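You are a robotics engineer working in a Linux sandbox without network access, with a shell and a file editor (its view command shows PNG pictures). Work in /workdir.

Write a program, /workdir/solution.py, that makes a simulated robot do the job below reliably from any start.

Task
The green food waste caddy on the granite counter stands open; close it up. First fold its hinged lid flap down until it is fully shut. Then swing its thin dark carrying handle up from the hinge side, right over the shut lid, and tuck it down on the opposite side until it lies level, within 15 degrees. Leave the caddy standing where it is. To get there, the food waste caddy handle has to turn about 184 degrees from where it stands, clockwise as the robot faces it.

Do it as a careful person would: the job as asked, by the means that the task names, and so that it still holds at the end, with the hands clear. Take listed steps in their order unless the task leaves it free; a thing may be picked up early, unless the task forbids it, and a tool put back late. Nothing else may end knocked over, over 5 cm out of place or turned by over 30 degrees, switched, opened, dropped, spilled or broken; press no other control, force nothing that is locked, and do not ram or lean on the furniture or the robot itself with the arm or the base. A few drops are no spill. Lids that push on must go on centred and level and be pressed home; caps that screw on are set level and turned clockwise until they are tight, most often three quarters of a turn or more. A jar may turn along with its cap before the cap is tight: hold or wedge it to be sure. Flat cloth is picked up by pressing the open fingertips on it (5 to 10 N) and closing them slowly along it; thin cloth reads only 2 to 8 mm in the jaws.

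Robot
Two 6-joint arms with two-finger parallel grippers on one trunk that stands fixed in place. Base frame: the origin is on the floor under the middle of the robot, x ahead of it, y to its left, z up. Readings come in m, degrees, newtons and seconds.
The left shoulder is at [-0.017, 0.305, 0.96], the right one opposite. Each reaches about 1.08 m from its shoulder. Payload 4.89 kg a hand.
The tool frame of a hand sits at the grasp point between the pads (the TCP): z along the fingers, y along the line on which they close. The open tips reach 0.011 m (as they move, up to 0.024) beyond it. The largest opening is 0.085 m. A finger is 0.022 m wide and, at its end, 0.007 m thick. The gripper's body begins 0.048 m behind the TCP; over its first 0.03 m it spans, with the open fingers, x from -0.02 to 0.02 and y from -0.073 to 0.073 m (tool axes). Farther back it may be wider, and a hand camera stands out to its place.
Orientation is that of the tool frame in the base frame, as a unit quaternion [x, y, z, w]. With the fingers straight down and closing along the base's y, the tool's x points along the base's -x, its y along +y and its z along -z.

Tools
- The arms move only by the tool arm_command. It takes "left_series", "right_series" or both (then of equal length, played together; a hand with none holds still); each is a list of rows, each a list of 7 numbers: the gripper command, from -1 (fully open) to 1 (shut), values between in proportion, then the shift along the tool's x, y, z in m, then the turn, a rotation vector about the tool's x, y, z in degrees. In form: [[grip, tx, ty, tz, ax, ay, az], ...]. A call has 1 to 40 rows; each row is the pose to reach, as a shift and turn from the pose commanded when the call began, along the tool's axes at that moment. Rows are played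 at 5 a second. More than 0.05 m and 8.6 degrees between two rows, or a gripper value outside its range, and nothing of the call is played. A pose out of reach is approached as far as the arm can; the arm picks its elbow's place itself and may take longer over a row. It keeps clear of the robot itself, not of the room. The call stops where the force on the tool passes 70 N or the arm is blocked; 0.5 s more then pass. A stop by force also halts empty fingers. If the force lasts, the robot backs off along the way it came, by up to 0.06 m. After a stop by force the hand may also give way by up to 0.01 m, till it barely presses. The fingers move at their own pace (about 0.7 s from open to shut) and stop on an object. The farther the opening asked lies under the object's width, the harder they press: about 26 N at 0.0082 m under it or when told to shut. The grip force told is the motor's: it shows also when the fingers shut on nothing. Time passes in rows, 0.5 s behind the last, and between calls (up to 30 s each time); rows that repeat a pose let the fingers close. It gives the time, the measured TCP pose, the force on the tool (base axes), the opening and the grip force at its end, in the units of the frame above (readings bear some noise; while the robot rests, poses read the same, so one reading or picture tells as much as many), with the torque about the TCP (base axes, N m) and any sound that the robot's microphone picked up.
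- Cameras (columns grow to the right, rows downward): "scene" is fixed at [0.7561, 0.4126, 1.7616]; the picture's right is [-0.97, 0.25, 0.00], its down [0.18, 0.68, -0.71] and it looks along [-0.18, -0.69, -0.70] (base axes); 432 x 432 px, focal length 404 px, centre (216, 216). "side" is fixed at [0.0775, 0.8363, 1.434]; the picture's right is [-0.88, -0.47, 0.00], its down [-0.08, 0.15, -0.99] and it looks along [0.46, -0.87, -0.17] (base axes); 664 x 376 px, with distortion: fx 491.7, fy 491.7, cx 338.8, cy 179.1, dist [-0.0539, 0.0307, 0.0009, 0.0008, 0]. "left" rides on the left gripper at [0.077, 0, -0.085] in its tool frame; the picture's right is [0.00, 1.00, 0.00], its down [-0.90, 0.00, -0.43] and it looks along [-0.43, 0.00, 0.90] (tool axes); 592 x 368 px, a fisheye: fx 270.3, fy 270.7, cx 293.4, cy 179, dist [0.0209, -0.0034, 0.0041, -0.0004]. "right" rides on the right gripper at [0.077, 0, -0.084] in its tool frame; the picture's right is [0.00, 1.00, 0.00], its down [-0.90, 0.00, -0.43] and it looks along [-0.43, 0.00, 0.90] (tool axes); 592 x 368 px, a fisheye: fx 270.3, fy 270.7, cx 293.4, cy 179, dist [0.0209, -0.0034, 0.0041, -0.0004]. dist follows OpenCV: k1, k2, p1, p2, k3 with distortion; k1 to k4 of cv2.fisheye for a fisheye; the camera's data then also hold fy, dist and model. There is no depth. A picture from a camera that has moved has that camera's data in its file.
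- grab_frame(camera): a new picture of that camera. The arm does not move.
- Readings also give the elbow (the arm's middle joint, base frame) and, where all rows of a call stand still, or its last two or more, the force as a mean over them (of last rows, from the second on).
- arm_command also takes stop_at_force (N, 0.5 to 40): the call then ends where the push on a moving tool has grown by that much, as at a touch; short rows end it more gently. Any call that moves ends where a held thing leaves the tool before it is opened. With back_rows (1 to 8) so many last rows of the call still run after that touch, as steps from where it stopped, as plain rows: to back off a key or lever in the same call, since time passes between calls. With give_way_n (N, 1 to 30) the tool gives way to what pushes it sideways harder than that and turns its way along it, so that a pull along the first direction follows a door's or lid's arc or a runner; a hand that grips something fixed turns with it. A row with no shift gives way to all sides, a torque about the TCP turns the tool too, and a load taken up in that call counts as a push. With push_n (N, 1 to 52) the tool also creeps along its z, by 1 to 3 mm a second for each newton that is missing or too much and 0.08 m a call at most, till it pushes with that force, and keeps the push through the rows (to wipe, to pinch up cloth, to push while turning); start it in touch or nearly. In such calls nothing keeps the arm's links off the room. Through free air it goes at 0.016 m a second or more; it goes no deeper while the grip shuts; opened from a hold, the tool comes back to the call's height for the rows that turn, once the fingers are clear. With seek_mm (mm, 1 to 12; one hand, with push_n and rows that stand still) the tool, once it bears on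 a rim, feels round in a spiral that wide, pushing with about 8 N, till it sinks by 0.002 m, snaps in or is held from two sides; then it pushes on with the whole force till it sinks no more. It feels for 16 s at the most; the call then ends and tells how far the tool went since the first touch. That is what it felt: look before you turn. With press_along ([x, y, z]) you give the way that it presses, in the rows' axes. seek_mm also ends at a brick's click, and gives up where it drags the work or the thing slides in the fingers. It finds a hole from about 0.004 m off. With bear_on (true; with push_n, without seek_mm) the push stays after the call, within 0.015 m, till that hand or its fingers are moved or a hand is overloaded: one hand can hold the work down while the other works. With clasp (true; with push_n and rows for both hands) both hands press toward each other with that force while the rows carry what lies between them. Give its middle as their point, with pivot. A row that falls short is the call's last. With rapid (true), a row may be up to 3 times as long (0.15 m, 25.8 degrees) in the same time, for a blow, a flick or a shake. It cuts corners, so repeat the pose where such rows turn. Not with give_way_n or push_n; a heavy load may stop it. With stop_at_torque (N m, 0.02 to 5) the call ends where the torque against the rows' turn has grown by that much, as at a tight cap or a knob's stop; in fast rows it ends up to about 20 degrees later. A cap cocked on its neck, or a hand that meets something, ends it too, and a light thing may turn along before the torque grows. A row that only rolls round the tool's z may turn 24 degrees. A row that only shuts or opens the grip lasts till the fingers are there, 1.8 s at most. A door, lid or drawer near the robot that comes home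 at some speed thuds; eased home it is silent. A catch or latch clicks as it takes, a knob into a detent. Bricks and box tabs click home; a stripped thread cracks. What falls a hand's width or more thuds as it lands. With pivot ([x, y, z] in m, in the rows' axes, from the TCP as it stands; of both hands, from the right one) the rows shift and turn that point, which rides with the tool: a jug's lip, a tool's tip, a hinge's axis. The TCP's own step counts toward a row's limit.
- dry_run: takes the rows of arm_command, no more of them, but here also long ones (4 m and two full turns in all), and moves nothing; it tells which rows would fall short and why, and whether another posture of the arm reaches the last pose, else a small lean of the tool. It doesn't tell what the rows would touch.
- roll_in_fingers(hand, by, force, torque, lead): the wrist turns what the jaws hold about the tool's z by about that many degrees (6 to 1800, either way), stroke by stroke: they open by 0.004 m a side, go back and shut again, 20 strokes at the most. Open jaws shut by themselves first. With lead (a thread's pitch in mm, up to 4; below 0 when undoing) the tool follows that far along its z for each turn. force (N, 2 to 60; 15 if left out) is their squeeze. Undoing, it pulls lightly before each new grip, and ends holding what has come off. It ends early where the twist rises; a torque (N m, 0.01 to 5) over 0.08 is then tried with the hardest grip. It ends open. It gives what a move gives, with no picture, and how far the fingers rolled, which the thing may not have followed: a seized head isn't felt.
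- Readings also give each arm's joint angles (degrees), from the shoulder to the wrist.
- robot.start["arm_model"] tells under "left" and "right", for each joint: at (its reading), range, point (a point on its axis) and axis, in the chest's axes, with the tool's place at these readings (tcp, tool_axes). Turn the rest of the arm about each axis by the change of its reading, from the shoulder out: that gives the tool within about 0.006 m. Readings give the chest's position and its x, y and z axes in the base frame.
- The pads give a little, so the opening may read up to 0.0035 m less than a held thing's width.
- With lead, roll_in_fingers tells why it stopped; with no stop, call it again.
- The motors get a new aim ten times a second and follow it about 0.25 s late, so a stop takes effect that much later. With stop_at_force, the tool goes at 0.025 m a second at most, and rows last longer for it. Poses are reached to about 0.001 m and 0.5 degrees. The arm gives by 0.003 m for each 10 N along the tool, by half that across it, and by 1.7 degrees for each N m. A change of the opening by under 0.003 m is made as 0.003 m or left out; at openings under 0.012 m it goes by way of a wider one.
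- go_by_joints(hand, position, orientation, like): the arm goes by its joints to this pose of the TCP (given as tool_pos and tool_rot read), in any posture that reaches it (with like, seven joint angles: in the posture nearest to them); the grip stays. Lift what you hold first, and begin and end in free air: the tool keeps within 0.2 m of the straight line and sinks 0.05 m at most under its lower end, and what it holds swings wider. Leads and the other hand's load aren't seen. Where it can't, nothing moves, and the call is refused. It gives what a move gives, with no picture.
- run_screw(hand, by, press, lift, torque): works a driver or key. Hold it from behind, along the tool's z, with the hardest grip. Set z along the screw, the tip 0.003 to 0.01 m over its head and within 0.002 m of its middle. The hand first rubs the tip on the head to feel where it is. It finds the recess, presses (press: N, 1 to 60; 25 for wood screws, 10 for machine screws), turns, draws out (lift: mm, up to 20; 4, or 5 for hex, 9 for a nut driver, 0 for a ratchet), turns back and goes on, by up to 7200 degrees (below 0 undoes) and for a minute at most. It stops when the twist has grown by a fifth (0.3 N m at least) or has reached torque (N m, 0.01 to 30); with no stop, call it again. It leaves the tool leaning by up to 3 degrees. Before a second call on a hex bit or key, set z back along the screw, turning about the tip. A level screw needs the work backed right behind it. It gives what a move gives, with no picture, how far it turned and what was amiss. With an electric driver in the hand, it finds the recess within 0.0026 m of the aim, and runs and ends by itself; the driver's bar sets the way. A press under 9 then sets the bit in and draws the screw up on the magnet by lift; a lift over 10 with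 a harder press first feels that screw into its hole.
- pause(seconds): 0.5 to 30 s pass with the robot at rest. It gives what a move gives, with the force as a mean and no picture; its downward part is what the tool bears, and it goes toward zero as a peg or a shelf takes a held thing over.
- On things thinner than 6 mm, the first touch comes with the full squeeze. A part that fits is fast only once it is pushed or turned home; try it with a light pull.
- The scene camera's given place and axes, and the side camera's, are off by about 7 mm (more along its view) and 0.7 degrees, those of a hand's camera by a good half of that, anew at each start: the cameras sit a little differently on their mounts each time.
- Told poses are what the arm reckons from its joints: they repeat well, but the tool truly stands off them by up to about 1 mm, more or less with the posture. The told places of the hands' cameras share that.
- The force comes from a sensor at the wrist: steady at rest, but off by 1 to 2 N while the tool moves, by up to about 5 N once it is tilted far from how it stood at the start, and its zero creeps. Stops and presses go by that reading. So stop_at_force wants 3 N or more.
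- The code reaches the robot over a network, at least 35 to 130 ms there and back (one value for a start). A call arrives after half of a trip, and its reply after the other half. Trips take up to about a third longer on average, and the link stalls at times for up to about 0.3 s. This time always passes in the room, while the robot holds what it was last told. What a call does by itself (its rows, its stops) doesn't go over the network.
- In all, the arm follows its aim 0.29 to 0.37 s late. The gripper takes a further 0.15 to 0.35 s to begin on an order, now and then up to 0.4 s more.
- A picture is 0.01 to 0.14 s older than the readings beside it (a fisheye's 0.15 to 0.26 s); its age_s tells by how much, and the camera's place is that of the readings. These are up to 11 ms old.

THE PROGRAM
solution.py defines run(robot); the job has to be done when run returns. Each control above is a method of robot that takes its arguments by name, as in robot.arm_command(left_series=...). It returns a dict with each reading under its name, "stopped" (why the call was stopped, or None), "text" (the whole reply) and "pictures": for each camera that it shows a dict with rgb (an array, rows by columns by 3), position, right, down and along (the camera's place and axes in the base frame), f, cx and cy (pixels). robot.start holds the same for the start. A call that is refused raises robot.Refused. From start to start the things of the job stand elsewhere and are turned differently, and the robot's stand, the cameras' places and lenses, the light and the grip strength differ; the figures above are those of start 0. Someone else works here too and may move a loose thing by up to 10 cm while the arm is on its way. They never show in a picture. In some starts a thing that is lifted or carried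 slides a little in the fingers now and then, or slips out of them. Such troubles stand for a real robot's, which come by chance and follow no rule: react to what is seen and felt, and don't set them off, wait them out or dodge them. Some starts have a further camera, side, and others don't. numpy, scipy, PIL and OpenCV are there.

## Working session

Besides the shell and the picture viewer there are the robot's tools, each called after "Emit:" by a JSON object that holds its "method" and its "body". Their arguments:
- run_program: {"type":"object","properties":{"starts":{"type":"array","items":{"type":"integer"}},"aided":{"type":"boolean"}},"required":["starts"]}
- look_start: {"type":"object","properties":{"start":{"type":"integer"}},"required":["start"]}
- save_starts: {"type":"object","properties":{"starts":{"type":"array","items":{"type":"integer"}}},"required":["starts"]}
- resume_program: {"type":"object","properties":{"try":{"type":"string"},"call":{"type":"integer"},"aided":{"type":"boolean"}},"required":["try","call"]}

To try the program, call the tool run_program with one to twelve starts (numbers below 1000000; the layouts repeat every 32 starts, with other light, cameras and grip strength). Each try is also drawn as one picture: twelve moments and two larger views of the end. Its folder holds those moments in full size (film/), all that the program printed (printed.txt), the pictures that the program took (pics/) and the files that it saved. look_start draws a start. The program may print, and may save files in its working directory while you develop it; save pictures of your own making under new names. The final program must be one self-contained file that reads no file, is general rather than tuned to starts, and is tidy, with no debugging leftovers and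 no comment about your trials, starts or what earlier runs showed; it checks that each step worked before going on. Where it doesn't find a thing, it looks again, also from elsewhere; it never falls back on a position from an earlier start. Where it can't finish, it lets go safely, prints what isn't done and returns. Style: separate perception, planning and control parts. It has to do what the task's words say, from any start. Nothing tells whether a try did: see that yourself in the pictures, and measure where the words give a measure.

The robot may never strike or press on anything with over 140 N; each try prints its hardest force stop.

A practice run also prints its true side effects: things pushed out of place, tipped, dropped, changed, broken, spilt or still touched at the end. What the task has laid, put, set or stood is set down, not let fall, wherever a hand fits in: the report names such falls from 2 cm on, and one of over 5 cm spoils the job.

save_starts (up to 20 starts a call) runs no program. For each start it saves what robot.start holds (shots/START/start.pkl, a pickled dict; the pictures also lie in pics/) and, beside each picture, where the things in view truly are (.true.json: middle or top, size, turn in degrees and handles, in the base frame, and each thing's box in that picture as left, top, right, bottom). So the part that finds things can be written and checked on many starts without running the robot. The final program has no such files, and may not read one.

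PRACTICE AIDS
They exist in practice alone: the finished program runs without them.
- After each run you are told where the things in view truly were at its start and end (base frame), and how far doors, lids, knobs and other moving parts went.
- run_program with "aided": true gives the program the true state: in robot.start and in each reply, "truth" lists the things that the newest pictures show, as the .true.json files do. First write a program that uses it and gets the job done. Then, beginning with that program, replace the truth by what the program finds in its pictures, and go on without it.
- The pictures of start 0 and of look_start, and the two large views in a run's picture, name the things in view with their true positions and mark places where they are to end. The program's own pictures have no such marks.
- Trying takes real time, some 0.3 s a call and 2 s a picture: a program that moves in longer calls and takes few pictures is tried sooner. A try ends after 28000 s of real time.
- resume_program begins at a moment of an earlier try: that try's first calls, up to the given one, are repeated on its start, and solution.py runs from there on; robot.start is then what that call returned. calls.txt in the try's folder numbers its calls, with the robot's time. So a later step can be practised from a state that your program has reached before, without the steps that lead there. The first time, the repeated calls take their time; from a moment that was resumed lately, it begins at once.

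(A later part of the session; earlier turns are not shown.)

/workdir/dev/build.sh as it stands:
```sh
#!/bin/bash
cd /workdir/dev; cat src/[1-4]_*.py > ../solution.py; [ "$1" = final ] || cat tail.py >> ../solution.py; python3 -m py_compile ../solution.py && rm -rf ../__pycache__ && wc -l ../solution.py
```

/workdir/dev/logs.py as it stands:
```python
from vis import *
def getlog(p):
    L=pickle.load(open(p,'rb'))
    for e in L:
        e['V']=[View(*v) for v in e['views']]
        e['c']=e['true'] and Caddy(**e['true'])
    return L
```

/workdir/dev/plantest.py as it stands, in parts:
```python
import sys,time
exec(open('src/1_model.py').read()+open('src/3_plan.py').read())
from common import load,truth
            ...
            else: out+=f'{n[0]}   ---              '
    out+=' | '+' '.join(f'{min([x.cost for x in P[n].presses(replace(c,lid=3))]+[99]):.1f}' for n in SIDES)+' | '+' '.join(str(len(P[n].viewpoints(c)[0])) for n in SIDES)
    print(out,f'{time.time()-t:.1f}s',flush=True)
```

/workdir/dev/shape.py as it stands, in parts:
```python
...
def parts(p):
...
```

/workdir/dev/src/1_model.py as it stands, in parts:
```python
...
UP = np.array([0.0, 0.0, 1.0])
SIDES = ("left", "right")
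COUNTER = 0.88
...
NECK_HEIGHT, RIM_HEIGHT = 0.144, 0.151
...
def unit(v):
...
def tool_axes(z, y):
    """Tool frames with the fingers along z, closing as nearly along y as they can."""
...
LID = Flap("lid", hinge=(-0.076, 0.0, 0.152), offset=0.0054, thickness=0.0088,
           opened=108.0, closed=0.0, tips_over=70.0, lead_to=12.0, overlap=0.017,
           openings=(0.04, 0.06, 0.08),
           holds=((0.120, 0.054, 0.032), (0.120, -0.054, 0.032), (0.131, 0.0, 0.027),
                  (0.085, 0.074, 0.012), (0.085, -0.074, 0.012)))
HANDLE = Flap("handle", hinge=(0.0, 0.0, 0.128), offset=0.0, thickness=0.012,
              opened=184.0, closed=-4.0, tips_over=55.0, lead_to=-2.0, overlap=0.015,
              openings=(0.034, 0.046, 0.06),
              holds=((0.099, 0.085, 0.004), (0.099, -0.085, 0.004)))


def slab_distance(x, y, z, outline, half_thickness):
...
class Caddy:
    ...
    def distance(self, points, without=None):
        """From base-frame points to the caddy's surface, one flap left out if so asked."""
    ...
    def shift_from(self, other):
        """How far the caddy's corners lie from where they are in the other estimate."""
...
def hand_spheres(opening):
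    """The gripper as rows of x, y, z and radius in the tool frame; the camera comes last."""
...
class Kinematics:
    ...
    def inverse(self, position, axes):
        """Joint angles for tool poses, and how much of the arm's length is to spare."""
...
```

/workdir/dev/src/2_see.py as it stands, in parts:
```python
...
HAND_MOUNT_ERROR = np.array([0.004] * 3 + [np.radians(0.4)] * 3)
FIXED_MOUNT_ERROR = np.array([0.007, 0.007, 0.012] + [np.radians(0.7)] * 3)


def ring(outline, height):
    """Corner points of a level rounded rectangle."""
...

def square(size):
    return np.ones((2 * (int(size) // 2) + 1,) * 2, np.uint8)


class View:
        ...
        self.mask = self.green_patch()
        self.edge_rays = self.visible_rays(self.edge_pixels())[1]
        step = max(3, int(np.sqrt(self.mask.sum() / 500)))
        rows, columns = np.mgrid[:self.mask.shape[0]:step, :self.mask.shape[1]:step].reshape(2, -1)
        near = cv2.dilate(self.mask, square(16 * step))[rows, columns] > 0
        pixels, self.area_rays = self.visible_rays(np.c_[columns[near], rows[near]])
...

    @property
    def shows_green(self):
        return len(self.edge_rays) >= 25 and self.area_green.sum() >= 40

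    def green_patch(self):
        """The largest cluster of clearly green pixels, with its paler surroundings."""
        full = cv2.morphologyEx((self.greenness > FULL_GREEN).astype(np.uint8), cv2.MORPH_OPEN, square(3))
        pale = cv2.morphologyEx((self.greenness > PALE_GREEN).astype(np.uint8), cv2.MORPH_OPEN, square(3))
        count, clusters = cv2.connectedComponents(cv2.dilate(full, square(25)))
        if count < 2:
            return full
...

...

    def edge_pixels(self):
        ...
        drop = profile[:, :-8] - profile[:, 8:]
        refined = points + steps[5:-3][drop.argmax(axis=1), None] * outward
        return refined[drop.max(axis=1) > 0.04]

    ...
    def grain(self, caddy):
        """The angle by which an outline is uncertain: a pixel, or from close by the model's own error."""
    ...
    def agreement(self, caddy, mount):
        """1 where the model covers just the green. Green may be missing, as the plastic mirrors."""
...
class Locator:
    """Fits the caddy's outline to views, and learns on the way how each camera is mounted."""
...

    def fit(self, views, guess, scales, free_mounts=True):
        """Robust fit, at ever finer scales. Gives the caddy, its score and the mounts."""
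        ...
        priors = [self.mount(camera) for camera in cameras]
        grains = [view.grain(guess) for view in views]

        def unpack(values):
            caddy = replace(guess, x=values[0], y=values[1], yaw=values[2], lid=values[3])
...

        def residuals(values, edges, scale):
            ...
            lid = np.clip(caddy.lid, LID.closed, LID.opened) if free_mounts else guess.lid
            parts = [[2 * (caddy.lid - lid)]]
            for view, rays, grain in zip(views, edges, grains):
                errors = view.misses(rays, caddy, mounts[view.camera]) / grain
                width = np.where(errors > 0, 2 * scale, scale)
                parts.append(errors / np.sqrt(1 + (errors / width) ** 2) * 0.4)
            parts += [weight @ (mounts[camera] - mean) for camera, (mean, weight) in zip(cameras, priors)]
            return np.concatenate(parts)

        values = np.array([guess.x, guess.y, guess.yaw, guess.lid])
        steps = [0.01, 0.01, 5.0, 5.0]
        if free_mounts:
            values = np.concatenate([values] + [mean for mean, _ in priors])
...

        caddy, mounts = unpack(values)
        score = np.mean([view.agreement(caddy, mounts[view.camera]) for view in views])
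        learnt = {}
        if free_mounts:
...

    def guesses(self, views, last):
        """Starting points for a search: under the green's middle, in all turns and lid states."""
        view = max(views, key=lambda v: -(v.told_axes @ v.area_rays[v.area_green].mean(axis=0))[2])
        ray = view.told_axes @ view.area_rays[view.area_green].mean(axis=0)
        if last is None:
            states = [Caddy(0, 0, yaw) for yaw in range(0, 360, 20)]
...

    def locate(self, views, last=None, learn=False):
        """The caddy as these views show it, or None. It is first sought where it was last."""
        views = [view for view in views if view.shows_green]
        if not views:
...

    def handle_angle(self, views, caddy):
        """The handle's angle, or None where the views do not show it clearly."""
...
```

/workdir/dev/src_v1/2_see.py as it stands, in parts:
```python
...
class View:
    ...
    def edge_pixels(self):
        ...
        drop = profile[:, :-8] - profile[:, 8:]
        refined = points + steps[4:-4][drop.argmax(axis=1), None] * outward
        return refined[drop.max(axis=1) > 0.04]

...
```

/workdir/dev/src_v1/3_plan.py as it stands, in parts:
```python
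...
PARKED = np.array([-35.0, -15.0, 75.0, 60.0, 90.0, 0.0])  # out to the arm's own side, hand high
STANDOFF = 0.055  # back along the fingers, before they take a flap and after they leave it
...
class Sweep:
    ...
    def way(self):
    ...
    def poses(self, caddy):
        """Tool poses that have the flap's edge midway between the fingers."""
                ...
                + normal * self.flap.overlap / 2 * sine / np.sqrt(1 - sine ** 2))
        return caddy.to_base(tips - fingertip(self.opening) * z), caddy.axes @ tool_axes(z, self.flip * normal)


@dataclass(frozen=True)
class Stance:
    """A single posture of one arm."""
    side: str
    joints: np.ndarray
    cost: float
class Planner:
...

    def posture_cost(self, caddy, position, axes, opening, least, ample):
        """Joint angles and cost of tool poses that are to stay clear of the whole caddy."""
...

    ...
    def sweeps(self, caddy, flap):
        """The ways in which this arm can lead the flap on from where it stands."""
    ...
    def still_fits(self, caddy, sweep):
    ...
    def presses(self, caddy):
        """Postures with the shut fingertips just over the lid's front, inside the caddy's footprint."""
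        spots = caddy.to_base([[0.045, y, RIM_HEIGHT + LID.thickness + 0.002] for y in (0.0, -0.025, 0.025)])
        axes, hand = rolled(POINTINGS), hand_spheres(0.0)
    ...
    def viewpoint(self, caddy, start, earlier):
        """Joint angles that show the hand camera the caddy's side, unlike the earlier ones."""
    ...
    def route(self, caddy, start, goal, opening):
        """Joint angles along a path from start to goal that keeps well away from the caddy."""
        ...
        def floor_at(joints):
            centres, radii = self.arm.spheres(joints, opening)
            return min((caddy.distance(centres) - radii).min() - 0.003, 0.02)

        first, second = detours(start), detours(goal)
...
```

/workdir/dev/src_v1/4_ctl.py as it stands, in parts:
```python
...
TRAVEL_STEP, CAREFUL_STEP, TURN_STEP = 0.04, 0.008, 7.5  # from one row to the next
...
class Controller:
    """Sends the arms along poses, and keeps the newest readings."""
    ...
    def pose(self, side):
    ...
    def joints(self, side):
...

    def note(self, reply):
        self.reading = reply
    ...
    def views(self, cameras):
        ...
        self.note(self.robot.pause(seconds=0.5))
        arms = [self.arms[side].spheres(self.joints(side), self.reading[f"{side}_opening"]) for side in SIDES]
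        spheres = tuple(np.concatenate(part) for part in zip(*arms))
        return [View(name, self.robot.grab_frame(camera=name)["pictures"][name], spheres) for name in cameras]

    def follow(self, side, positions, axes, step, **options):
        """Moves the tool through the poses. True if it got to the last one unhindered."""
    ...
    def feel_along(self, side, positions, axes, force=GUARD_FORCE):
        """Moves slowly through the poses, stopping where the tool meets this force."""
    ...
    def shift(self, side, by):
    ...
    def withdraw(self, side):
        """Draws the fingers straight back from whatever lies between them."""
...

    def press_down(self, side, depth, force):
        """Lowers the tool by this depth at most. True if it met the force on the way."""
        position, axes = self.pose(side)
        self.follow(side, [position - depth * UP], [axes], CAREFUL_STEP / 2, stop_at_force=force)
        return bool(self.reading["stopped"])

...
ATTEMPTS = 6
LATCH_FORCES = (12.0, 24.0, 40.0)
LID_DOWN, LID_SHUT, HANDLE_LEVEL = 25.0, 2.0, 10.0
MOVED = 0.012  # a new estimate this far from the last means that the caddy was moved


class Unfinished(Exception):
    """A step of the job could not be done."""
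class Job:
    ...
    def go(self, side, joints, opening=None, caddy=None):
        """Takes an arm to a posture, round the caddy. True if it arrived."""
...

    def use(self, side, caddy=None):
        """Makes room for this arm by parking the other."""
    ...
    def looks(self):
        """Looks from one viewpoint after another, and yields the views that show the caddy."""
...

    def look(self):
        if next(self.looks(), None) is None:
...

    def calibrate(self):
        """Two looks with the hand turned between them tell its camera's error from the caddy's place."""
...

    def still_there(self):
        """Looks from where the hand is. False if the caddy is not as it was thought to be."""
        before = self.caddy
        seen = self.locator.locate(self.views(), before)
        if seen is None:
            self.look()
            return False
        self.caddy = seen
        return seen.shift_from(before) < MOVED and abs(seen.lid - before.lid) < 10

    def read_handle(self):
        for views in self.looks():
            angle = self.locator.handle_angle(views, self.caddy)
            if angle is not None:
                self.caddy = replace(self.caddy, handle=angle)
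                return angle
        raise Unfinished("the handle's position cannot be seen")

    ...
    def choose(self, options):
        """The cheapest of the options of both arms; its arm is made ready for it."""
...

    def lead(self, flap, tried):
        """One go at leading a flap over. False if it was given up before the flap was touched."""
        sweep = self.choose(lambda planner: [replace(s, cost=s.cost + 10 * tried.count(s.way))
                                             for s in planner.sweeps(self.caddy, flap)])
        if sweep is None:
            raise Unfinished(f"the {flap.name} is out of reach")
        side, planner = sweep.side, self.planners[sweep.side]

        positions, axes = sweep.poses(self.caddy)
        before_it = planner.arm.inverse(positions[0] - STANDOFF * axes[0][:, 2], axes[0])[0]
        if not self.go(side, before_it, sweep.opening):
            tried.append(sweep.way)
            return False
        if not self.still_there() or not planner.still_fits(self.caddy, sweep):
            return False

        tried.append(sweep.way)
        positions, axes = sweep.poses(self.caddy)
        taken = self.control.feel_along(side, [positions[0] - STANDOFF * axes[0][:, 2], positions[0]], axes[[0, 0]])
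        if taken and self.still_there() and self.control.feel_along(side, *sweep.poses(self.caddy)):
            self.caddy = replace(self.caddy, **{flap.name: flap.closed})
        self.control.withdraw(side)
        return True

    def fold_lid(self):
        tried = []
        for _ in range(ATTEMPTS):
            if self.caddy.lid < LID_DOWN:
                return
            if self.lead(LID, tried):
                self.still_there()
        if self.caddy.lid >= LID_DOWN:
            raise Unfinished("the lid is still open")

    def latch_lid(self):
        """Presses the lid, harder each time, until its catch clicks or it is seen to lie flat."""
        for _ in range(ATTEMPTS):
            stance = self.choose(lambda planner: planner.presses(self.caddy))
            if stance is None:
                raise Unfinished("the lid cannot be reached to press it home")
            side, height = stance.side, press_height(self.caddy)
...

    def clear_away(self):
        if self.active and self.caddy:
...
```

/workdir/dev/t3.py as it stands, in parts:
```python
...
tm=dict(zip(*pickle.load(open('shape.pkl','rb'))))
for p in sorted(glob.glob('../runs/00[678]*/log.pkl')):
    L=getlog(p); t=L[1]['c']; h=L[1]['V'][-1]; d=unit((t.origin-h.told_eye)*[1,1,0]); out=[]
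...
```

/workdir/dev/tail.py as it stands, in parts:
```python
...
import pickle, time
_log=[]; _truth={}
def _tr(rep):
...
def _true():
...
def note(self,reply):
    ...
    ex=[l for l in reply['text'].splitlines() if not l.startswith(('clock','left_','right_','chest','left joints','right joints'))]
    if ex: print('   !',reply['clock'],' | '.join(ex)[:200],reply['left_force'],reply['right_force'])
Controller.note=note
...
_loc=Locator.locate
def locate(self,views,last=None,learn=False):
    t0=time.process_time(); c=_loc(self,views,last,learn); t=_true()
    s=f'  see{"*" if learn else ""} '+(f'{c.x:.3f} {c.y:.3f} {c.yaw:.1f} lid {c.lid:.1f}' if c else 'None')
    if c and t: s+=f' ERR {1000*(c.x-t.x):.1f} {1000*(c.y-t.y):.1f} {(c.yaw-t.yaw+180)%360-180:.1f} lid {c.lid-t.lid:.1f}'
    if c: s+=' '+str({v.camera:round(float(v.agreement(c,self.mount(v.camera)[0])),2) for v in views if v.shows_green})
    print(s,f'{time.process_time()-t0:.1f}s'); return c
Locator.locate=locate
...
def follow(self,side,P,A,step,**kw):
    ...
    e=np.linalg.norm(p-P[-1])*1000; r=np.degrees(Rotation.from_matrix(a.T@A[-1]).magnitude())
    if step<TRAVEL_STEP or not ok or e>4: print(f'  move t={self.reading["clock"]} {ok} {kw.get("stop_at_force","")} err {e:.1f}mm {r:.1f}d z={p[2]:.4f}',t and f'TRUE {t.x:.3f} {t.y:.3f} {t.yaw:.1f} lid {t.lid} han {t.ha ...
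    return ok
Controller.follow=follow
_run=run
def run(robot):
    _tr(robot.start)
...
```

```bash
cd /workdir/dev; python3 - <<'E'
p='src/2_see.py'; s=open(p).read()
s=s.replace("steps[5:-3][drop","steps[4:-4][drop")
s=s.replace('''FIXED_MOUNT_ERROR = np.array([0.007, 0.007, 0.012] + [np.radians(0.7)] * 3)
''','''FIXED_MOUNT_ERROR = np.array([0.007, 0.007, 0.012] + [np.radians(0.7)] * 3)
DRIFT = np.array([0.001, 0.001, 0.5, 1.5])  # of x, y, yaw and lid from one look to the next
MOVED = 0.012  # a new estimate this far from the last means that the caddy was moved
''')
s=s.replace('''    @property
    def shows_green(self):
        return len(self.edge_rays) >= 25 and self.area_green.sum() >= 40
''','''    @property
    def to_green(self):
        return unit(self.told_axes @ self.area_rays[self.area_green].sum(axis=0))

    def shows_green(self, near=None):
        """Whether there is enough green to go by, and near that caddy if one is given."""
        if len(self.edge_rays) < 25 or self.area_green.sum() < 40:
            return False
        return near is None or np.linalg.norm(np.cross(near.middle - self.told_eye, self.to_green)) < 0.3
''')
s=s.replace('''    def fit(self, views, guess, scales, free_mounts=True):''','''    def fit(self, views, guess, scales, free_mounts=True, anchored=False):''')
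s=s.replace('''        grains = [view.grain(guess) for view in views]
''','''        grains = [view.grain(guess) for view in views]
        first = np.array([guess.x, guess.y, guess.yaw, guess.lid])
''')
s=s.replace('''            parts = [[2 * (caddy.lid - lid)]]
''','''            parts = [[2 * (caddy.lid - lid)], anchored * softened((values[:4] - first) / DRIFT, 4.0)]
''')
s=s.replace('''                width = np.where(errors > 0, 2 * scale, scale)
                parts.append(errors / np.sqrt(1 + (errors / width) ** 2) * 0.4)
''','''                parts.append(0.4 * softened(errors, np.where(errors > 0, 2 * scale, scale)))
''')
s=s.replace('''        values = np.array([guess.x, guess.y, guess.yaw, guess.lid])
        steps = [0.01, 0.01, 5.0, 5.0]
''','''        values, steps = first, [0.01, 0.01, 5.0, 5.0]
''')
s=s.replace('''def square(size):''','''def softened(errors, limit):
    return errors / np.sqrt(1 + (errors / limit) ** 2)


def square(size):''')
s=s.replace('''        score = np.mean([view.agreement(caddy, mounts[view.camera]) for view in views])
''','''        score = np.average([view.agreement(caddy, mounts[view.camera]) for view in views],
                           weights=[len(view.edge_rays) for view in views])
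''')
s=s.replace('''        view = max(views, key=lambda v: -(v.told_axes @ v.area_rays[v.area_green].mean(axis=0))[2])
        ray = view.told_axes @ view.area_rays[view.area_green].mean(axis=0)
''','''        view = min(views, key=lambda v: v.to_green[2])
        ray = view.to_green
''')
s=s.replace("views = [view for view in views if view.shows_green]","views = [view for view in views if view.shows_green(last)]")
s=s.replace('''    def handle_angle(self, views, caddy):''','''    def confirm(self, views, last):
        """The last estimate refined, or None where the views do not bear it out.

        A close view shows only a part of the caddy, so what it leaves open is kept as it was.
        """
        views = [view for view in views if view.shows_green(last)]
        if not views:
            return None
        caddy, score, _ = self.fit(views, last, (4, 1.5), anchored=True)
        self.score = score
        return caddy if score > 0.6 and caddy.shift_from(last) < MOVED and abs(caddy.lid - last.lid) < 10 else None

    def handle_angle(self, views, caddy):''')
open(p,'w').write(s)
E
cat > replay.py <<'E'
from logs import *
import sys,glob,time
drop=sys.argv[1].split(',') if len(sys.argv)>1 else []
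E=[];S=[];none=0;miss=[];tot=0;rng=np.random.default_rng(0)
for p in sorted(glob.glob('../runs/00[678]*/log.pkl')):
    L=getlog(p); loc=Locator(); F=lambda e:[v for v in e['V'] if v.camera not in drop]
    c=loc.locate(F(L[0])) or L[0]['c']; cal=set(); prev=None; line=[]
    for i,e in enumerate(L[1:]):
        t=e['c']; V=F(e); hand=V[-1].camera; c=replace(c,handle=t.handle,lid=c.lid if t.lid>50 or (t.lid>1 and c.lid<50) else 0.)
        if hand not in cal or e is L[-1]: n=loc.locate(V,c); loc.score=1
        else:
            for d in (0.02,0.04,0.08):
                a=rng.uniform(0,6.3); w=loc.confirm(V,replace(c,x=t.x+d*np.cos(a),y=t.y+d*np.sin(a))); tot+=1
                if w: miss.append((p[8:-8],i,d,round(float(loc.score),2)))
            n=loc.confirm(V,c)
        if n is None: none+=1; line.append('NONE(%.2f)'%loc.score); continue
        c=n
        if hand not in cal:
            if prev is None: prev=V; continue
            c=loc.locate(prev+V,c,learn=True); cal.add(hand); prev=None
        er=[1000*(c.x-t.x),1000*(c.y-t.y),wrap(c.yaw-t.yaw),c.lid-t.lid]; E.append(er)
        S.append(loc.score)
        line.append('%.0f/%.1f/%.1f/%.2f'%(np.hypot(*er[:2]),er[2],er[3],loc.score))
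    print(p[8:-8],' '.join(line),flush=True)
E=np.array(E); print('rms',np.sqrt((E**2).mean(0)).round(2),'max',np.abs(E).max(0).round(1),'score min/mean',np.min(S).round(2),np.mean(S).round(2),'none',none,'missed',len(miss),'of',tot,miss)
E
(python3 replay.py > /tmp/a.txt &  python3 replay.py side,scene > /tmp/b.txt; wait); tail -1 /tmp/a.txt; cat /tmp/b.txt
```

```text
rms [2.03 1.54 0.33 0.62] max [4.7 5.8 0.9 2.3] score min/mean 0.94 0.99 none 0 missed 0 of 234 []
006_start0 3/0.4/0.0/1.00 3/0.5/0.0/1.00 4/0.5/0.0/0.88 3/0.6/0.2/1.00 3/0.3/-0.1/0.92 2/0.3/0.0/1.00 2/0.3/0.0/0.98 5/0.2/0.6/1.00
007_start12 1/0.2/0.0/1.00 1/-0.1/0.0/0.90 1/-0.1/0.0/0.91 1/1.1/-0.1/1.00 1/1.1/-0.4/0.97 1/1.0/0.0/1.00 1/1.0/0.0/0.95 1/-0.6/0.4/1.00
007_start2 6/-0.1/0.0/1.00 5/-0.4/0.0/1.00 4/-0.5/0.0/0.99 4/-0.5/0.7/1.00 2/-0.5/-0.5/0.98 2/-0.6/0.2/0.98 2/-0.5/1.4/0.95 8/-0.7/0.7/1.00
007_start30 3/0.3/0.0/1.00 3/0.5/0.0/1.00 3/0.5/0.0/1.00 3/0.0/0.5/0.99 3/0.0/0.1/1.00 2/-0.0/0.0/1.00 2/-0.0/0.0/0.96 5/0.1/0.3/1.00
007_start4 1/-1.0/0.0/1.00 2/-0.6/0.0/1.00 3/-0.4/0.0/1.00 2/-0.6/-0.5/0.96 1/-0.5/-0.3/0.99 1/0.1/0.0/1.00 2/0.1/0.0/1.00 2/0.2/0.0/1.00 2/-0.4/0.0/1.00
008_start10 2/-0.8/0.0/1.00 2/-0.9/0.0/1.00 2/-0.8/-0.1/1.00 1/-0.7/-0.5/0.99 1/-0.6/-0.7/1.00 1/-0.6/0.2/0.99 1/-0.6/0.0/1.00 1/-0.6/0.0/1.00
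008_start17 1/0.2/0.0/1.00 1/0.4/0.0/1.00 1/0.4/0.0/0.99 1/0.3/0.3/1.00 1/0.1/0.4/1.00 1/0.1/0.7/1.00 1/0.1/0.2/0.96 2/-0.8/0.9/1.00
008_start23 3/0.3/0.0/1.00 3/0.5/0.0/1.00 3/0.5/0.0/1.00 3/0.2/0.2/1.00 3/0.1/-0.0/1.00 3/0.1/0.0/0.99 2/0.0/0.0/0.95 4/0.1/0.5/1.00
008_start26 2/0.1/-0.6/1.00 2/-0.0/-0.1/0.98 2/-0.0/0.0/0.94 2/0.0/0.1/0.98 2/-0.0/0.0/0.99 2/0.2/0.6/1.00 2/0.2/0.0/0.96 2/0.5/0.4/1.00
008_start29 3/-0.5/-0.6/1.00 3/-0.3/-0.5/0.93 3/-0.2/-0.5/0.94 3/0.4/-0.4/1.00 2/0.2/-0.4/1.00 1/-0.1/0.0/0.99 1/-0.1/0.0/0.96 2/-0.4/0.0/1.00
008_start31 1/-0.0/0.0/1.00 1/0.0/0.0/1.00 1/0.2/0.0/1.00 2/0.3/0.5/0.99 2/0.2/0.7/0.99 2/0.0/0.0/1.00 2/0.0/0.0/0.95 1/0.8/0.4/1.00
008_start8 2/0.6/0.0/1.00 3/0.4/-0.0/1.00 3/0.4/0.0/1.00 3/0.5/-0.0/1.00 2/0.4/0.1/1.00 2/0.3/0.0/1.00 2/0.2/0.0/0.97 3/0.7/0.0/1.00
008_start9 0/-0.5/0.0/1.00 1/-0.4/0.0/1.00 1/-0.3/0.0/1.00 1/0.1/-0.8/1.00 1/0.1/-0.3/1.00 1/0.1/0.0/1.00 1/0.1/0.0/0.96 0/-0.3/0.0/1.00
rms [1.89 1.6  0.45 0.32] max [5.2 6.1 1.1 1.4] score min/mean 0.88 0.99 none 0 missed 12 of 234 [('006_start0', 7, 0.02, 0.8), ('006_start0', 7, 0.08, 0.61), ('007_start12', 7, 0.02, 0.84), ('007_start2', 7, 0.02, 0.67), ('007_start4', 8, 0.02, 0.82), ('008_start10', 7, 0.02, 0.99), ('008_start17', 4, 0.04, 0.73), ('008_start17', 7, 0.02, 0.66), ('008_start29', 7, 0.08, 0.7), ('008_start8', 6, 0.02, 0.68), ('008_start9', 2, 0.02, 0.86), ('008_start9', 7, 0.02, 0.82)]
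```

```bash
cd /workdir/dev; python3 - <<'E'
p='src/2_see.py'; s=open(p).read()
s=s.replace("        self.score = score\n","").replace("score > 0.6 and","score > 0.78 and")
open(p,'w').write(s)

p='src/1_model.py'; s=open(p).read()
s=s.replace('''              holds=((0.099, 0.085, 0.004), (0.099, -0.085, 0.004)))
''','''              holds=((0.099, 0.085, 0.004), (0.099, -0.085, 0.004)))
SHUT_HEIGHT = LID.hinge[2] + LID.offset + LID.thickness / 2
''')
open(p,'w').write(s)

p='src/3_plan.py'; s=open(p).read()
s=s.replace("[[0.045, y, RIM_HEIGHT + LID.thickness + 0.002] for y","[[0.045, y, SHUT_HEIGHT] for y")
s=s.replace('''    def posture_cost(self''','''    def clearance(self, caddy, joints, opening):
        centres, radii = self.arm.spheres(joints, opening)
        return (caddy.distance(centres) - radii).min(axis=-1)

    def posture_cost(self''')
s=s.replace('''            centres, radii = self.arm.spheres(joints, opening)
            return min((caddy.distance(centres) - radii).min() - 0.003, 0.02)
''','''            return min(self.clearance(caddy, joints, opening) - 0.003, 0.02)
''')
open(p,'w').write(s)

p='src/4_ctl.py'; s=open(p).read()
s=s.replace('''    def note(self, reply):''','''    def spheres(self, side):
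        return self.arms[side].spheres(self.joints(side), self.reading[f"{side}_opening"])

    def lowest(self, side):
        """The height of the hand's lowest point."""
        position, axes = self.pose(side)
        hand = hand_spheres(self.openings[side])
        return position[2] + (hand[:, :3] @ axes[2] - hand[:, 3]).min()

    def note(self, reply):''')
s=s.replace('''        arms = [self.arms[side].spheres(self.joints(side), self.reading[f"{side}_opening"]) for side in SIDES]
        spheres = tuple(np.concatenate(part) for part in zip(*arms))
''','''        spheres = tuple(np.concatenate(part) for part in zip(*map(self.spheres, SIDES)))
''')
s=s.replace('''    def press_down(self, side, depth, force):
        """Lowers the tool by this depth at most. True if it met the force on the way."""
        position, axes = self.pose(side)
        self.follow(side, [position - depth * UP], [axes], CAREFUL_STEP / 2, stop_at_force=force)
''','''    def press_down(self, side, floor, force):
        """Lowers the fingertips to this height at most. True if they met the force on the way."""
        position, axes = self.pose(side)
        self.follow(side, [position + (floor - self.lowest(side)) * UP], [axes], CAREFUL_STEP / 2, stop_at_force=force)
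''')
s=s.replace('''LID_DOWN, LID_SHUT, HANDLE_LEVEL = 25.0, 2.0, 10.0
MOVED = 0.012  # a new estimate this far from the last means that the caddy was moved
''','''LID_DOWN, HANDLE_LEVEL = 25.0, 10.0
LID_FLAT = 0.003  # a lid that only rests on its catch stands higher than this over a shut one
NEAR = 0.10       # the caddy is looked at again before the hand comes closer than this
''')
old=s[s.index('    def use(self, side'):s.index('    def use(self, side')+len('    def use(self, side')]
s=s.replace('''    def use(self, side, caddy=None):''','''    def approach(self, joints, opening):
        """Brings the hand close to the caddy. True if it arrived and the caddy is still there."""
        side, planner = self.active, self.planners[self.active]
        path = planner.route(self.caddy, self.control.joints(side), joints, opening)
        if path is None:
            return False
        far = path[planner.clearance(self.caddy, path, opening) > NEAR]
        if len(far) > 1 and (not self.go(side, far[-1], opening) or self.seen_elsewhere()):
            return False
        return self.go(side, joints, opening) and self.still_there()

    def use(self, side, caddy=None):''')
old=s[s.index('    def look(self):'):s.index('    def calibrate')]
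s=s.replace(old,'''    def find_again(self):
        """Backs off and measures the caddy anew, after something was not as expected."""
        self.control.withdraw(self.active)
        self.caddy = self.locator.locate(self.views(), self.caddy) or self.caddy
        if next(self.looks(), None) is None:
            raise Unfinished("the caddy is no longer seen standing upright")

''')
old=s[s.index('    def still_there'):s.index('    def read_handle')]
s=s.replace(old,'''    def still_there(self):
        """Looks from where the hand is. True if the caddy is seen to be as it was thought."""
        seen = self.locator.confirm(self.views(), self.caddy)
        self.caddy = seen or self.caddy
        return seen is not None

    def seen_elsewhere(self):
        """Looks from where the hand is. True only if the caddy shows, and in another place."""
        views = self.views()
        seen = self.locator.confirm(views, self.caddy) or self.locator.locate(views, self.caddy)
        return seen is not None and seen.shift_from(self.caddy) > 2 * MOVED

''')
old=s[s.index('    def lead(self'):s.index('    def clear_away')]
s=s.replace(old,'''    def lead(self, flap, tried):
        """One go at leading a flap over. True if the fingers went the whole way."""
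        sweep = self.choose(lambda planner: [replace(s, cost=s.cost + 5 * tried.count(s.way))
                                             for s in planner.sweeps(self.caddy, flap)])
        if sweep is None:
            raise Unfinished(f"the {flap.name} is out of reach")
        side, planner = sweep.side, self.planners[sweep.side]
        tried.append(sweep.way)

        positions, axes = sweep.entry(self.caddy)
        if not self.approach(planner.arm.inverse(positions[0], axes[0])[0], sweep.opening):
            return False
        if not planner.still_fits(self.caddy, sweep):
            return False
        led = (self.control.feel_along(side, *sweep.entry(self.caddy)) and self.still_there()
               and self.control.feel_along(side, *sweep.poses(self.caddy)))
        self.control.withdraw(side)
        if led:
            self.caddy = replace(self.caddy, **{flap.name: flap.closed})
        return led

    def fold_lid(self):
        tried = []
        while self.caddy.lid >= LID_DOWN:
            if len(tried) == ATTEMPTS:
                raise Unfinished("the lid is still open")
            if not (self.lead(LID, tried) and self.still_there()):
                self.find_again()

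    def press_lid(self):
        """Presses from above, harder each time. True if the catch clicked or the lid stays flat."""
        control, side = self.control, self.active
        top, clicks, shut = control.pose(side)[0], control.clicks, COUNTER + SHUT_HEIGHT
        for force in LATCH_FORCES:
            met = control.press_down(side, shut - 0.02, force)
            home = control.clicks > clicks or (met and abs(control.lowest(side) - shut) < LID_FLAT)
            if not met or (home and control.clicks):
                break
        control.shift(side, top - control.pose(side)[0])
        return home

    def latch_lid(self):
        for _ in range(ATTEMPTS):
            stance = self.choose(lambda planner: planner.presses(self.caddy))
            if stance is None:
                raise Unfinished("the lid cannot be reached to press it home")
            if self.approach(stance.joints, 0.0) and self.press_lid():
                self.caddy = replace(self.caddy, lid=LID.closed)
                return
            self.find_again()
            self.fold_lid()
        raise Unfinished("the lid is down but not pressed home")

    def swing_handle(self):
        tried = []
        while self.caddy.handle >= HANDLE_LEVEL:
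            if len(tried) == ATTEMPTS:
                raise Unfinished("the handle does not lie level at the front")
            if not self.lead(HANDLE, tried):
                self.find_again()
            self.read_handle()

''')
s=s.replace('''                self.caddy = replace(self.caddy, handle=angle)
                return angle
''','''                self.caddy = replace(self.caddy, handle=angle)
                return
''')
open(p,'w').write(s)

p='src/3_plan.py'; s=open(p).read()
s=s.replace('''caddy.axes @ tool_axes(z, self.flip * normal)

''','''caddy.axes @ tool_axes(z, self.flip * normal)

    def entry(self, caddy):
        """The pose before the flap, and the one in which the fingers have slid over its edge."""
        positions, axes = self.poses(caddy)
        return np.array([positions[0] - STANDOFF * axes[0][:, 2], positions[0]]), axes[[0, 0]]

''')
open(p,'w').write(s)

p='tail.py'; s=open(p).read()
s=s.replace('''def locate(self,views,last=None,learn=False):
    t0=time.process_time(); c=_loc(self,views,last,learn); t=_true()
    s=f'  see{"*" if learn else ""} \'''','''_con=Locator.confirm
Locator.confirm=lambda self,views,last: locate(self,views,last,'c')
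def locate(self,views,last=None,learn=False):
    t0=time.process_time(); c=_con(self,views,last) if learn=='c' else _loc(self,views,last,learn); t=_true()
    s=f'  see{"c" if learn=="c" else "*" if learn else ""} \'''')
s=s.replace("if v.shows_green}","if v.shows_green(last)}")
s=s.replace("z={p[2]:.4f}","low={self.lowest(side):.4f}")
s=s.replace("    print(s,f'{time","    if VERBOSE or c is None or learn is True: print(s,f'{time")
s=s.replace("if step<TRAVEL_STEP or not ok or e>4:","if (VERBOSE and step<TRAVEL_STEP) or not ok or e>4:")
s=s.replace("_log=[];","VERBOSE=True; DROP=(); FAKE={}\n_log=[];")
s=s.replace("' | '.join(ex)[:200]","' | '.join(ex)[:60]")
s=s.replace("_run=run\n","""_init=Controller.__init__
def init(self,robot):
    _init(self,robot); self.fixed_cameras=[c for c in self.fixed_cameras if c not in DROP]
Controller.__init__=init
_app=Job.approach; _n=[0]
def approach(self,joints,opening):
    return _app(self,joints,opening)
_ch2=Job.choose
def choose2(self,o):
    b=_ch2(self,o); _n[0]+=1
    if _n[0] in FAKE:
        a=self.caddy.yaw*777+_n[0]; d=FAKE[_n[0]]; self.caddy=replace(self.caddy,x=self.caddy.x+d*np.cos(a),y=self.caddy.y+d*np.sin(a),yaw=self.caddy.yaw+10); print('FAKE shift',d*np.cos(a),d*np.sin(a)); b=_ch2(self,o)
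    return b
Job.choose=choose2
_run=run
""")
open(p,'w').write(s)
E
./build.sh; sed -i 's/viewpoints/viewpoint/' plantest.py; cat plantest.py
```

```text
1227 ../solution.py
import sys,time
exec(open('src/1_model.py').read()+open('src/3_plan.py').read())
from common import load,truth
for s in (map(int,sys.argv[1:]) if sys.argv[1:] else range(32)):
    d,th=load(s); c=Caddy(*truth(th)); K={n:Kinematics(d,n) for n in SIDES}
    P={'left':Planner(K['left'],K['right']),'right':Planner(K['right'],K['left'])}
    q=np.delete(d['left_joint angles'],2); assert np.abs(K['left'].forward(q)[0]-d['left_tool_pos']).max()<.002
    t=time.time(); out=f'{s:2d} {c.x:.2f} {c.y:5.2f} {c.yaw:5.0f}'
    for flap,cc in((LID,c),(HANDLE,replace(c,lid=0))):
        out+=' | '
        for n in SIDES:
            L=P[n].sweeps(cc,flap)
            if L:
                b=min(L,key=lambda s:s.cost); out+=f'{n[0]} {b.cost:5.1f} h{flap.holds.index(b.hold)} g{b.opening*1000:.0f} e{b.angles[-1]:3.0f}  '
            else: out+=f'{n[0]}   ---              '
    out+=' | '+' '.join(f'{min([x.cost for x in P[n].presses(replace(c,lid=3))]+[99]):.1f}' for n in SIDES)+' | '+' '.join(str(len(P[n].viewpoint(c)[0])) for n in SIDES)
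    print(out,f'{time.time()-t:.1f}s',flush=True)
```

```bash
cd /workdir/dev; python3 - <<'E'
s=open('plantest.py').read()
s=s.replace("str(len(P[n].viewpoint(c)[0]))","str(P[n].viewpoint(c,PARKED,[]) is not None)[0]")
open('plantest.py','w').write(s)
E
(python3 plantest.py $(seq 0 15) > /tmp/a.txt & python3 plantest.py $(seq 16 31) > /tmp/b.txt; wait); cat /tmp/a.txt /tmp/b.txt
```

```text
 0 0.83 -0.18  -113 | l   5.5 h1 g40 e 20  r   5.1 h1 g40 e 20   | l  11.6 h1 g46 e -2  r  12.0 h1 g46 e -2   | 1.3 0.1 | T T 4.8s
 1 0.91 -0.07    89 | l   6.2 h0 g40 e 20  r   5.3 h0 g40 e 20   | l  14.6 h0 g46 e -2  r  11.0 h0 g46 e -2   | 1.0 0.8 | T T 3.2s
 2 0.76 -0.04    -7 | l   5.9 h0 g40 e 20  r   5.2 h1 g40 e 20   | l  18.0 h0 g46 e 21  r  16.9 h1 g60 e 21   | 0.3 0.2 | T T 5.4s
 3 0.86  0.02   -77 | l   5.8 h1 g40 e 20  r   5.1 h1 g40 e 20   | l  12.7 h1 g46 e -2  r  10.0 h1 g46 e -2   | 0.6 0.5 | T T 4.0s
 4 0.91 -0.20  -164 | l  23.5 h4 g40 e 28  r  14.9 h1 g80 e 20   | l  29.7 h1 g46 e -2  r  47.0 h0 g60 e -2   | 1.9 0.2 | T T 3.2s
 5 0.75 -0.01   -84 | l   5.4 h1 g40 e 20  r   4.9 h2 g40 e 12   | l  11.3 h1 g46 e -2  r  10.1 h1 g46 e -2   | 0.2 0.1 | T T 5.4s
 6 0.79 -0.23   -50 | l  16.4 h4 g60 e 44  r   5.0 h1 g40 e 20   | l   ---              r  10.5 h1 g46 e -2   | 1.9 0.0 | T T 5.1s
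 7 0.63  0.20  -106 | l   4.4 h2 g40 e 12  r   6.0 h1 g40 e 20   | l   9.7 h1 g46 e -2  r  20.0 h1 g46 e -2   | 0.0 0.1 | T T 7.8s
 8 0.97  0.03  -125 | l   5.6 h1 g40 e 20  r   ---               | l  12.3 h1 g46 e -2  r   ---               | 1.3 1.1 | T T 3.0s
 9 0.87 -0.14  -154 | l   6.4 h1 g40 e 20  r  11.4 h1 g80 e 20   | l  14.7 h1 g46 e -2  r   ---               | 1.1 0.1 | T T 4.6s
10 0.83 -0.13   178 | l  10.1 h1 g40 e 20  r   5.9 h0 g40 e 20   | l  22.0 h1 g46 e 14  r  17.7 h0 g46 e 14   | 0.5 0.1 | T T 4.9s
11 0.72  0.14   146 | l   5.5 h0 g40 e 12  r   5.1 h0 g40 e 20   | l  17.5 h1 g60 e -2  r  10.0 h0 g46 e -2   | 0.0 0.3 | T T 6.5s
12 0.98 -0.12   -18 | l  22.3 h3 g60 e 68  r   7.6 h1 g40 e 20   | l   ---              r  25.1 h1 g46 e -2   | 99.0 1.6 | T T 2.5s
13 0.81 -0.03   171 | l   7.8 h1 g40 e 20  r   5.3 h0 g40 e 20   | l  20.2 h1 g60 e 14  r  14.6 h0 g46 e 14   | 0.2 0.1 | T T 5.4s
14 0.81 -0.12   134 | l  23.3 h3 g80 e 36  r   5.1 h0 g40 e 20   | l   ---              r  10.0 h0 g46 e -2   | 0.3 0.1 | T T 4.9s
15 0.72 -0.09  -128 | l   5.0 h1 g40 e 20  r   5.2 h1 g40 e 12   | l   9.8 h1 g46 e -2  r  19.5 h1 g60 e -2   | 0.2 0.0 | T T 5.6s
16 0.94  0.09   -63 | l   7.1 h1 g40 e 20  r   6.1 h1 g40 e 20   | l  19.5 h1 g46 e -2  r  13.8 h1 g46 e -2   | 1.2 1.7 | T T 3.6s
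17 0.70  0.04    75 | l   4.5 h2 g40 e 12  r   5.3 h0 g40 e 20   | l   9.8 h0 g46 e -2  r  14.5 h0 g46 e -2   | 0.0 0.2 | T T 6.1s
18 0.82  0.02  -164 | l   5.2 h1 g40 e 20  r   9.4 h0 g60 e 20   | l  14.3 h1 g46 e 14  r  22.1 h0 g60 e -2   | 0.2 0.2 | T T 5.3s
19 0.63  0.01   161 | l   5.5 h1 g40 e 20  r   5.1 h0 g40 e 20   | l  14.3 h1 g60 e -2  r  12.5 h0 g60 e -2   | 0.0 0.0 | T T 7.1s
20 0.80  0.08   155 | l   8.9 h0 g60 e 20  r   5.1 h0 g40 e 20   | l  20.6 h1 g60 e -2  r  11.3 h0 g46 e -2   | 0.1 0.3 | T T 5.3s
21 0.78 -0.07  -166 | l   5.2 h1 g40 e 20  r   6.3 h0 g40 e 20   | l  13.5 h1 g46 e -2  r  17.3 h0 g60 e -2   | 0.2 0.0 | T T 6.1s
22 0.90 -0.08    63 | l   5.2 h0 g40 e 20  r   6.6 h0 g40 e 20   | l  11.1 h0 g46 e -2  r  17.6 h0 g46 e -2   | 1.1 0.8 | T T 3.9s
23 0.72 -0.34   103 | l   ---              r   4.5 h2 g40 e 12   | l   ---              r   9.8 h0 g46 e -2   | 1.0 0.0 | T T 6.2s
24 0.87  0.07   -83 | l   5.3 h1 g40 e 20  r   5.3 h1 g40 e 20   | l  10.7 h1 g46 e -2  r  11.8 h1 g46 e -2   | 0.5 0.7 | T T 4.3s
25 0.70  0.03   151 | l   7.1 h1 g60 e 20  r   5.1 h0 g40 e 20   | l  16.1 h1 g60 e -2  r  10.5 h0 g46 e -2   | 0.0 0.0 | T T 6.8s
26 0.77  0.07   -61 | l   5.4 h1 g40 e 20  r   5.0 h1 g40 e 20   | l  16.0 h1 g46 e -2  r   9.7 h1 g46 e -2   | 0.2 0.3 | T T 5.5s
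27 0.76 -0.05    31 | l   5.0 h0 g40 e 20  r   8.0 h0 g40 e 20   | l  10.3 h0 g46 e -2  r  20.7 h1 g60 e -2   | 0.3 0.2 | T T 5.4s
28 0.94  0.02   -80 | l   6.3 h1 g40 e 20  r   5.6 h1 g40 e 20   | l  15.2 h1 g46 e -2  r  12.6 h1 g46 e -2   | 1.4 1.1 | T T 3.0s
29 0.98 -0.09   -21 | l  21.4 h3 g60 e 68  r   7.1 h1 g40 e 20   | l   ---              r  22.3 h1 g46 e -2   | 99.0 1.6 | T T 2.3s
30 1.01 -0.02    79 | l   7.8 h0 g40 e 20  r   8.4 h0 g40 e 20   | l  17.9 h0 g46 e -2  r  22.6 h0 g46 e -2   | 2.0 3.0 | T T 1.9s
31 0.76  0.38    25 | l   5.3 h0 g40 e 20  r  18.2 h4 g40 e 60   | l  14.3 h0 g46 e 21  r   ---               | 0.0 99.0 | T T 4.0s
```

```bash
cd /workdir/dev; sed -i "s/^VERBOSE=.*/VERBOSE=False; DROP=('side',); FAKE={}/" tail.py; ./build.sh
```

```text
1227 ../solution.py
```

Emit:
{"method": "run_program", "body": {"starts": [37,39,43,41,63,36], "aided": true}}

```text
start 37: the program ran to its end; ended at 33 s after 23 calls; force stops 0; side effects: none; picture: runs/009_start37/film.png
truly, at the start (base frame, m): food waste caddy lid middle [0.739, 0.091, 1.103], turned to 108.0 degrees (shut 0.0, open 108.0); food waste caddy handle middle [0.743, 0.062, 1.003], turned to -94.0 degrees (shut -94.0, open 94.0)
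truly, at the end (base frame, m): food waste caddy lid middle [0.739, 0.091, 1.103], turned to 108.0 degrees (shut 0.0, open 108.0); food waste caddy handle middle [0.743, 0.062, 1.003], turned to -94.0 degrees (shut -94.0, open 94.0)
truly, parts that move: food waste caddy lid turns from 0 (shut) to 108 (open) degrees: 108 at the start, 108 to 108 on the way, 108 at the end; food waste caddy handle turns from -94 (shut) to 94 (open) degrees: -94 at the start, -94 to -94 on the way, -94 at the end
Not done: find the caddy, fold the lid down, press the lid home, swing the handle over. Reason: the caddy is nowhere to be seen

start 39: the program ran to its end; ended at 30 s after 23 calls; force stops 0; side effects: none; picture: runs/009_start39/film.png
truly, at the start (base frame, m): food waste caddy lid middle [0.656, 0.3, 1.103], turned to 108.0 degrees (shut 0.0, open 108.0); food waste caddy handle middle [0.648, 0.272, 1.003], turned to -94.0 degrees (shut -94.0, open 94.0)
truly, at the end (base frame, m): food waste caddy lid middle [0.656, 0.3, 1.103], turned to 108.0 degrees (shut 0.0, open 108.0); food waste caddy handle middle [0.648, 0.272, 1.003], turned to -94.0 degrees (shut -94.0, open 94.0); food waste caddy middle [0.628, 0.2, 0.955], turned -16.0 degrees; garlic husk middle [0.67, 0.523, 0.901], turned -115.0 degrees; garlic husk middle [0.665, 0.538, 0.901], turned 154.0 degrees; garlic husk middle [0.685, 0.529, 0.901], turned -22.0 degrees
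truly, parts that move: food waste caddy lid turns from 0 (shut) to 108 (open) degrees: 108 at the start, 108 to 108 on the way, 108 at the end; food waste caddy handle turns from -94 (shut) to 94 (open) degrees: -94 at the start, -94 to -94 on the way, -94 at the end
  see None 0.0s
Not done: find the caddy, fold the lid down, press the lid home, swing the handle over. Reason: the caddy is nowhere to be seen

start 43: the program ran to its end; ended at 30 s after 23 calls; force stops 0; side effects: none; picture: runs/009_start43/film.png
truly, at the start (base frame, m): food waste caddy lid middle [0.808, 0.084, 1.103], turned to 108.0 degrees (shut 0.0, open 108.0); food waste caddy handle middle [0.783, 0.1, 1.003], turned to -94.0 degrees (shut -94.0, open 94.0)
truly, at the end (base frame, m): food waste caddy lid middle [0.808, 0.084, 1.103], turned to 108.0 degrees (shut 0.0, open 108.0); food waste caddy handle middle [0.783, 0.1, 1.003], turned to -94.0 degrees (shut -94.0, open 94.0); food waste caddy middle [0.721, 0.142, 0.955], turned -124.0 degrees
truly, parts that move: food waste caddy lid turns from 0 (shut) to 108 (open) degrees: 108 at the start, 108 to 108 on the way, 108 at the end; food waste caddy handle turns from -94 (shut) to 94 (open) degrees: -94 at the start, -94 to -94 on the way, -94 at the end
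Not done: find the caddy, fold the lid down, press the lid home, swing the handle over. Reason: the caddy is nowhere to be seen

start 41: the program ran to its end; ended at 31 s after 23 calls; force stops 0; side effects: none; picture: runs/009_start41/film.png
truly, at the start (base frame, m): food waste caddy lid middle [0.968, -0.098, 1.103], turned to 108.0 degrees (shut 0.0, open 108.0); food waste caddy handle middle [0.941, -0.111, 1.003], turned to -94.0 degrees (shut -94.0, open 94.0)
truly, at the end (base frame, m): food waste caddy lid middle [0.968, -0.098, 1.103], turned to 108.0 degrees (shut 0.0, open 108.0); food waste caddy handle middle [0.941, -0.111, 1.003], turned to -94.0 degrees (shut -94.0, open 94.0)
truly, parts that move: food waste caddy lid turns from 0 (shut) to 108 (open) degrees: 108 at the start, 108 to 108 on the way, 108 at the end; food waste caddy handle turns from -94 (shut) to 94 (open) degrees: -94 at the start, -94 to -94 on the way, -94 at the end
  move t=25.4 True  err 4.1mm 0.5d low=1.1895 TRUE 0.874 -0.144 -154.0 lid 108.0 han 184
Not done: find the caddy, fold the lid down, press the lid home, swing the handle over. Reason: the caddy is nowhere to be seen

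start 63: the program ran to its end; ended at 30 s after 23 calls; force stops 0; side effects: none; picture: runs/009_start63/film.png
truly, at the start (base frame, m): food waste caddy lid middle [0.665, 0.337, 1.103], turned to 108.0 degrees (shut 0.0, open 108.0); food waste caddy handle middle [0.691, 0.349, 1.003], turned to -94.0 degrees (shut -94.0, open 94.0)
truly, at the end (base frame, m): food waste caddy lid middle [0.665, 0.337, 1.103], turned to 108.0 degrees (shut 0.0, open 108.0); food waste caddy handle middle [0.691, 0.349, 1.003], turned to -94.0 degrees (shut -94.0, open 94.0); food waste caddy middle [0.759, 0.381, 0.955], turned 115.0 degrees
truly, parts that move: food waste caddy lid turns from 0 (shut) to 108 (open) degrees: 108 at the start, 108 to 108 on the way, 108 at the end; food waste caddy handle turns from -94 (shut) to 94 (open) degrees: -94 at the start, -94 to -94 on the way, -94 at the end
  see None 0.0s
Not done: find the caddy, fold the lid down, press the lid home, swing the handle over. Reason: the caddy is nowhere to be seen

start 36: the program ran to its end; ended at 34 s after 23 calls; force stops 0; side effects: none; picture: runs/009_start36/film.png
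truly, at the start (base frame, m): food waste caddy lid middle [1.007, -0.175, 1.103], turned to 108.0 degrees (shut 0.0, open 108.0); food waste caddy handle middle [0.979, -0.184, 1.003], turned to -94.0 degrees (shut -94.0, open 94.0)
truly, at the end (base frame, m): food waste caddy lid middle [1.007, -0.175, 1.103], turned to 108.0 degrees (shut 0.0, open 108.0); food waste caddy handle middle [0.979, -0.184, 1.003], turned to -94.0 degrees (shut -94.0, open 94.0)
truly, parts that move: food waste caddy lid turns from 0 (shut) to 108 (open) degrees: 108 at the start, 108 to 108 on the way, 108 at the end; food waste caddy handle turns from -94 (shut) to 94 (open) degrees: -94 at the start, -94 to -94 on the way, -94 at the end
Not done: find the caddy, fold the lid down, press the lid home, swing the handle over. Reason: the caddy is nowhere to be seen
```

```bash
cd /workdir/dev; grep -n "return c" tail.py; python3 - <<'E'
s=open('tail.py').read()
s=s.replace("s'); return c","s')\n    return c"); open('tail.py','w').write(s)
E
grep -n -B1 "return c" tail.py
cat > t4.py <<'E'
from logs import *
import glob
for p in sorted(glob.glob('../runs/009*/log.pkl')):
    L=getlog(p); t=[e['c'] for e in L if e['c']][0]; out=[]
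    for e in L:
        V=e['V'] if len(out)<2 else e['V'][-1:]
        c=Locator().locate(V); out.append('None' if c is None else '%.0f/%.0f'%(1000*np.hypot(c.x-t.x,c.y-t.y),wrap(c.yaw-t.yaw)))
    print(p[8:-8],out,[np.round(e['V'][-1].told_eye,2).tolist() for e in L[2:]])
E
python3 t4.py
```

```text
31:    if VERBOSE or c is None or learn is True: print(s,f'{time.process_time()-t0:.1f}s'); return c
31-    if VERBOSE or c is None or learn is True: print(s,f'{time.process_time()-t0:.1f}s')
32:    return c
009_start36 ['5/-0', '3/2', '4/-0', '1/-0', '3/0', '2/0'] [[0.4, 0.06, 1.2], [0.4, -0.34, 1.2], [0.39, -0.03, 1.21], [0.4, 0.28, 1.19]]
009_start37 ['2/1', '9/0', '10/2', '13/-1', '12/0', '14/-0'] [[0.4, 0.06, 1.2], [0.39, -0.34, 1.2], [0.39, -0.03, 1.21], [0.4, 0.28, 1.2]]
009_start39 ['9/-1', '4/0', '5/-0', 'None', '1/-1', '4/0'] [[0.4, 0.06, 1.2], [0.4, -0.34, 1.2], [0.39, -0.03, 1.21], [0.4, 0.28, 1.2]]
009_start41 ['19/-1', '5/-1', '7/-0', '3/-180', '5/1', '9/-1'] [[0.4, 0.06, 1.2], [0.4, -0.34, 1.2], [0.39, -0.03, 1.21], [0.39, 0.28, 1.19]]
009_start43 ['10/0', '6/0', '8/0', '12/-0', '2/-1', '0/0'] [[0.4, 0.06, 1.2], [0.4, -0.34, 1.2], [0.39, -0.03, 1.21], [0.4, 0.28, 1.19]]
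009_start63 ['14/1', '6/1', '8/-0', 'None', '14/-2', '9/-0'] [[0.4, 0.06, 1.2], [0.4, -0.34, 1.2], [0.39, -0.03, 1.21], [0.4, 0.28, 1.19]]
```

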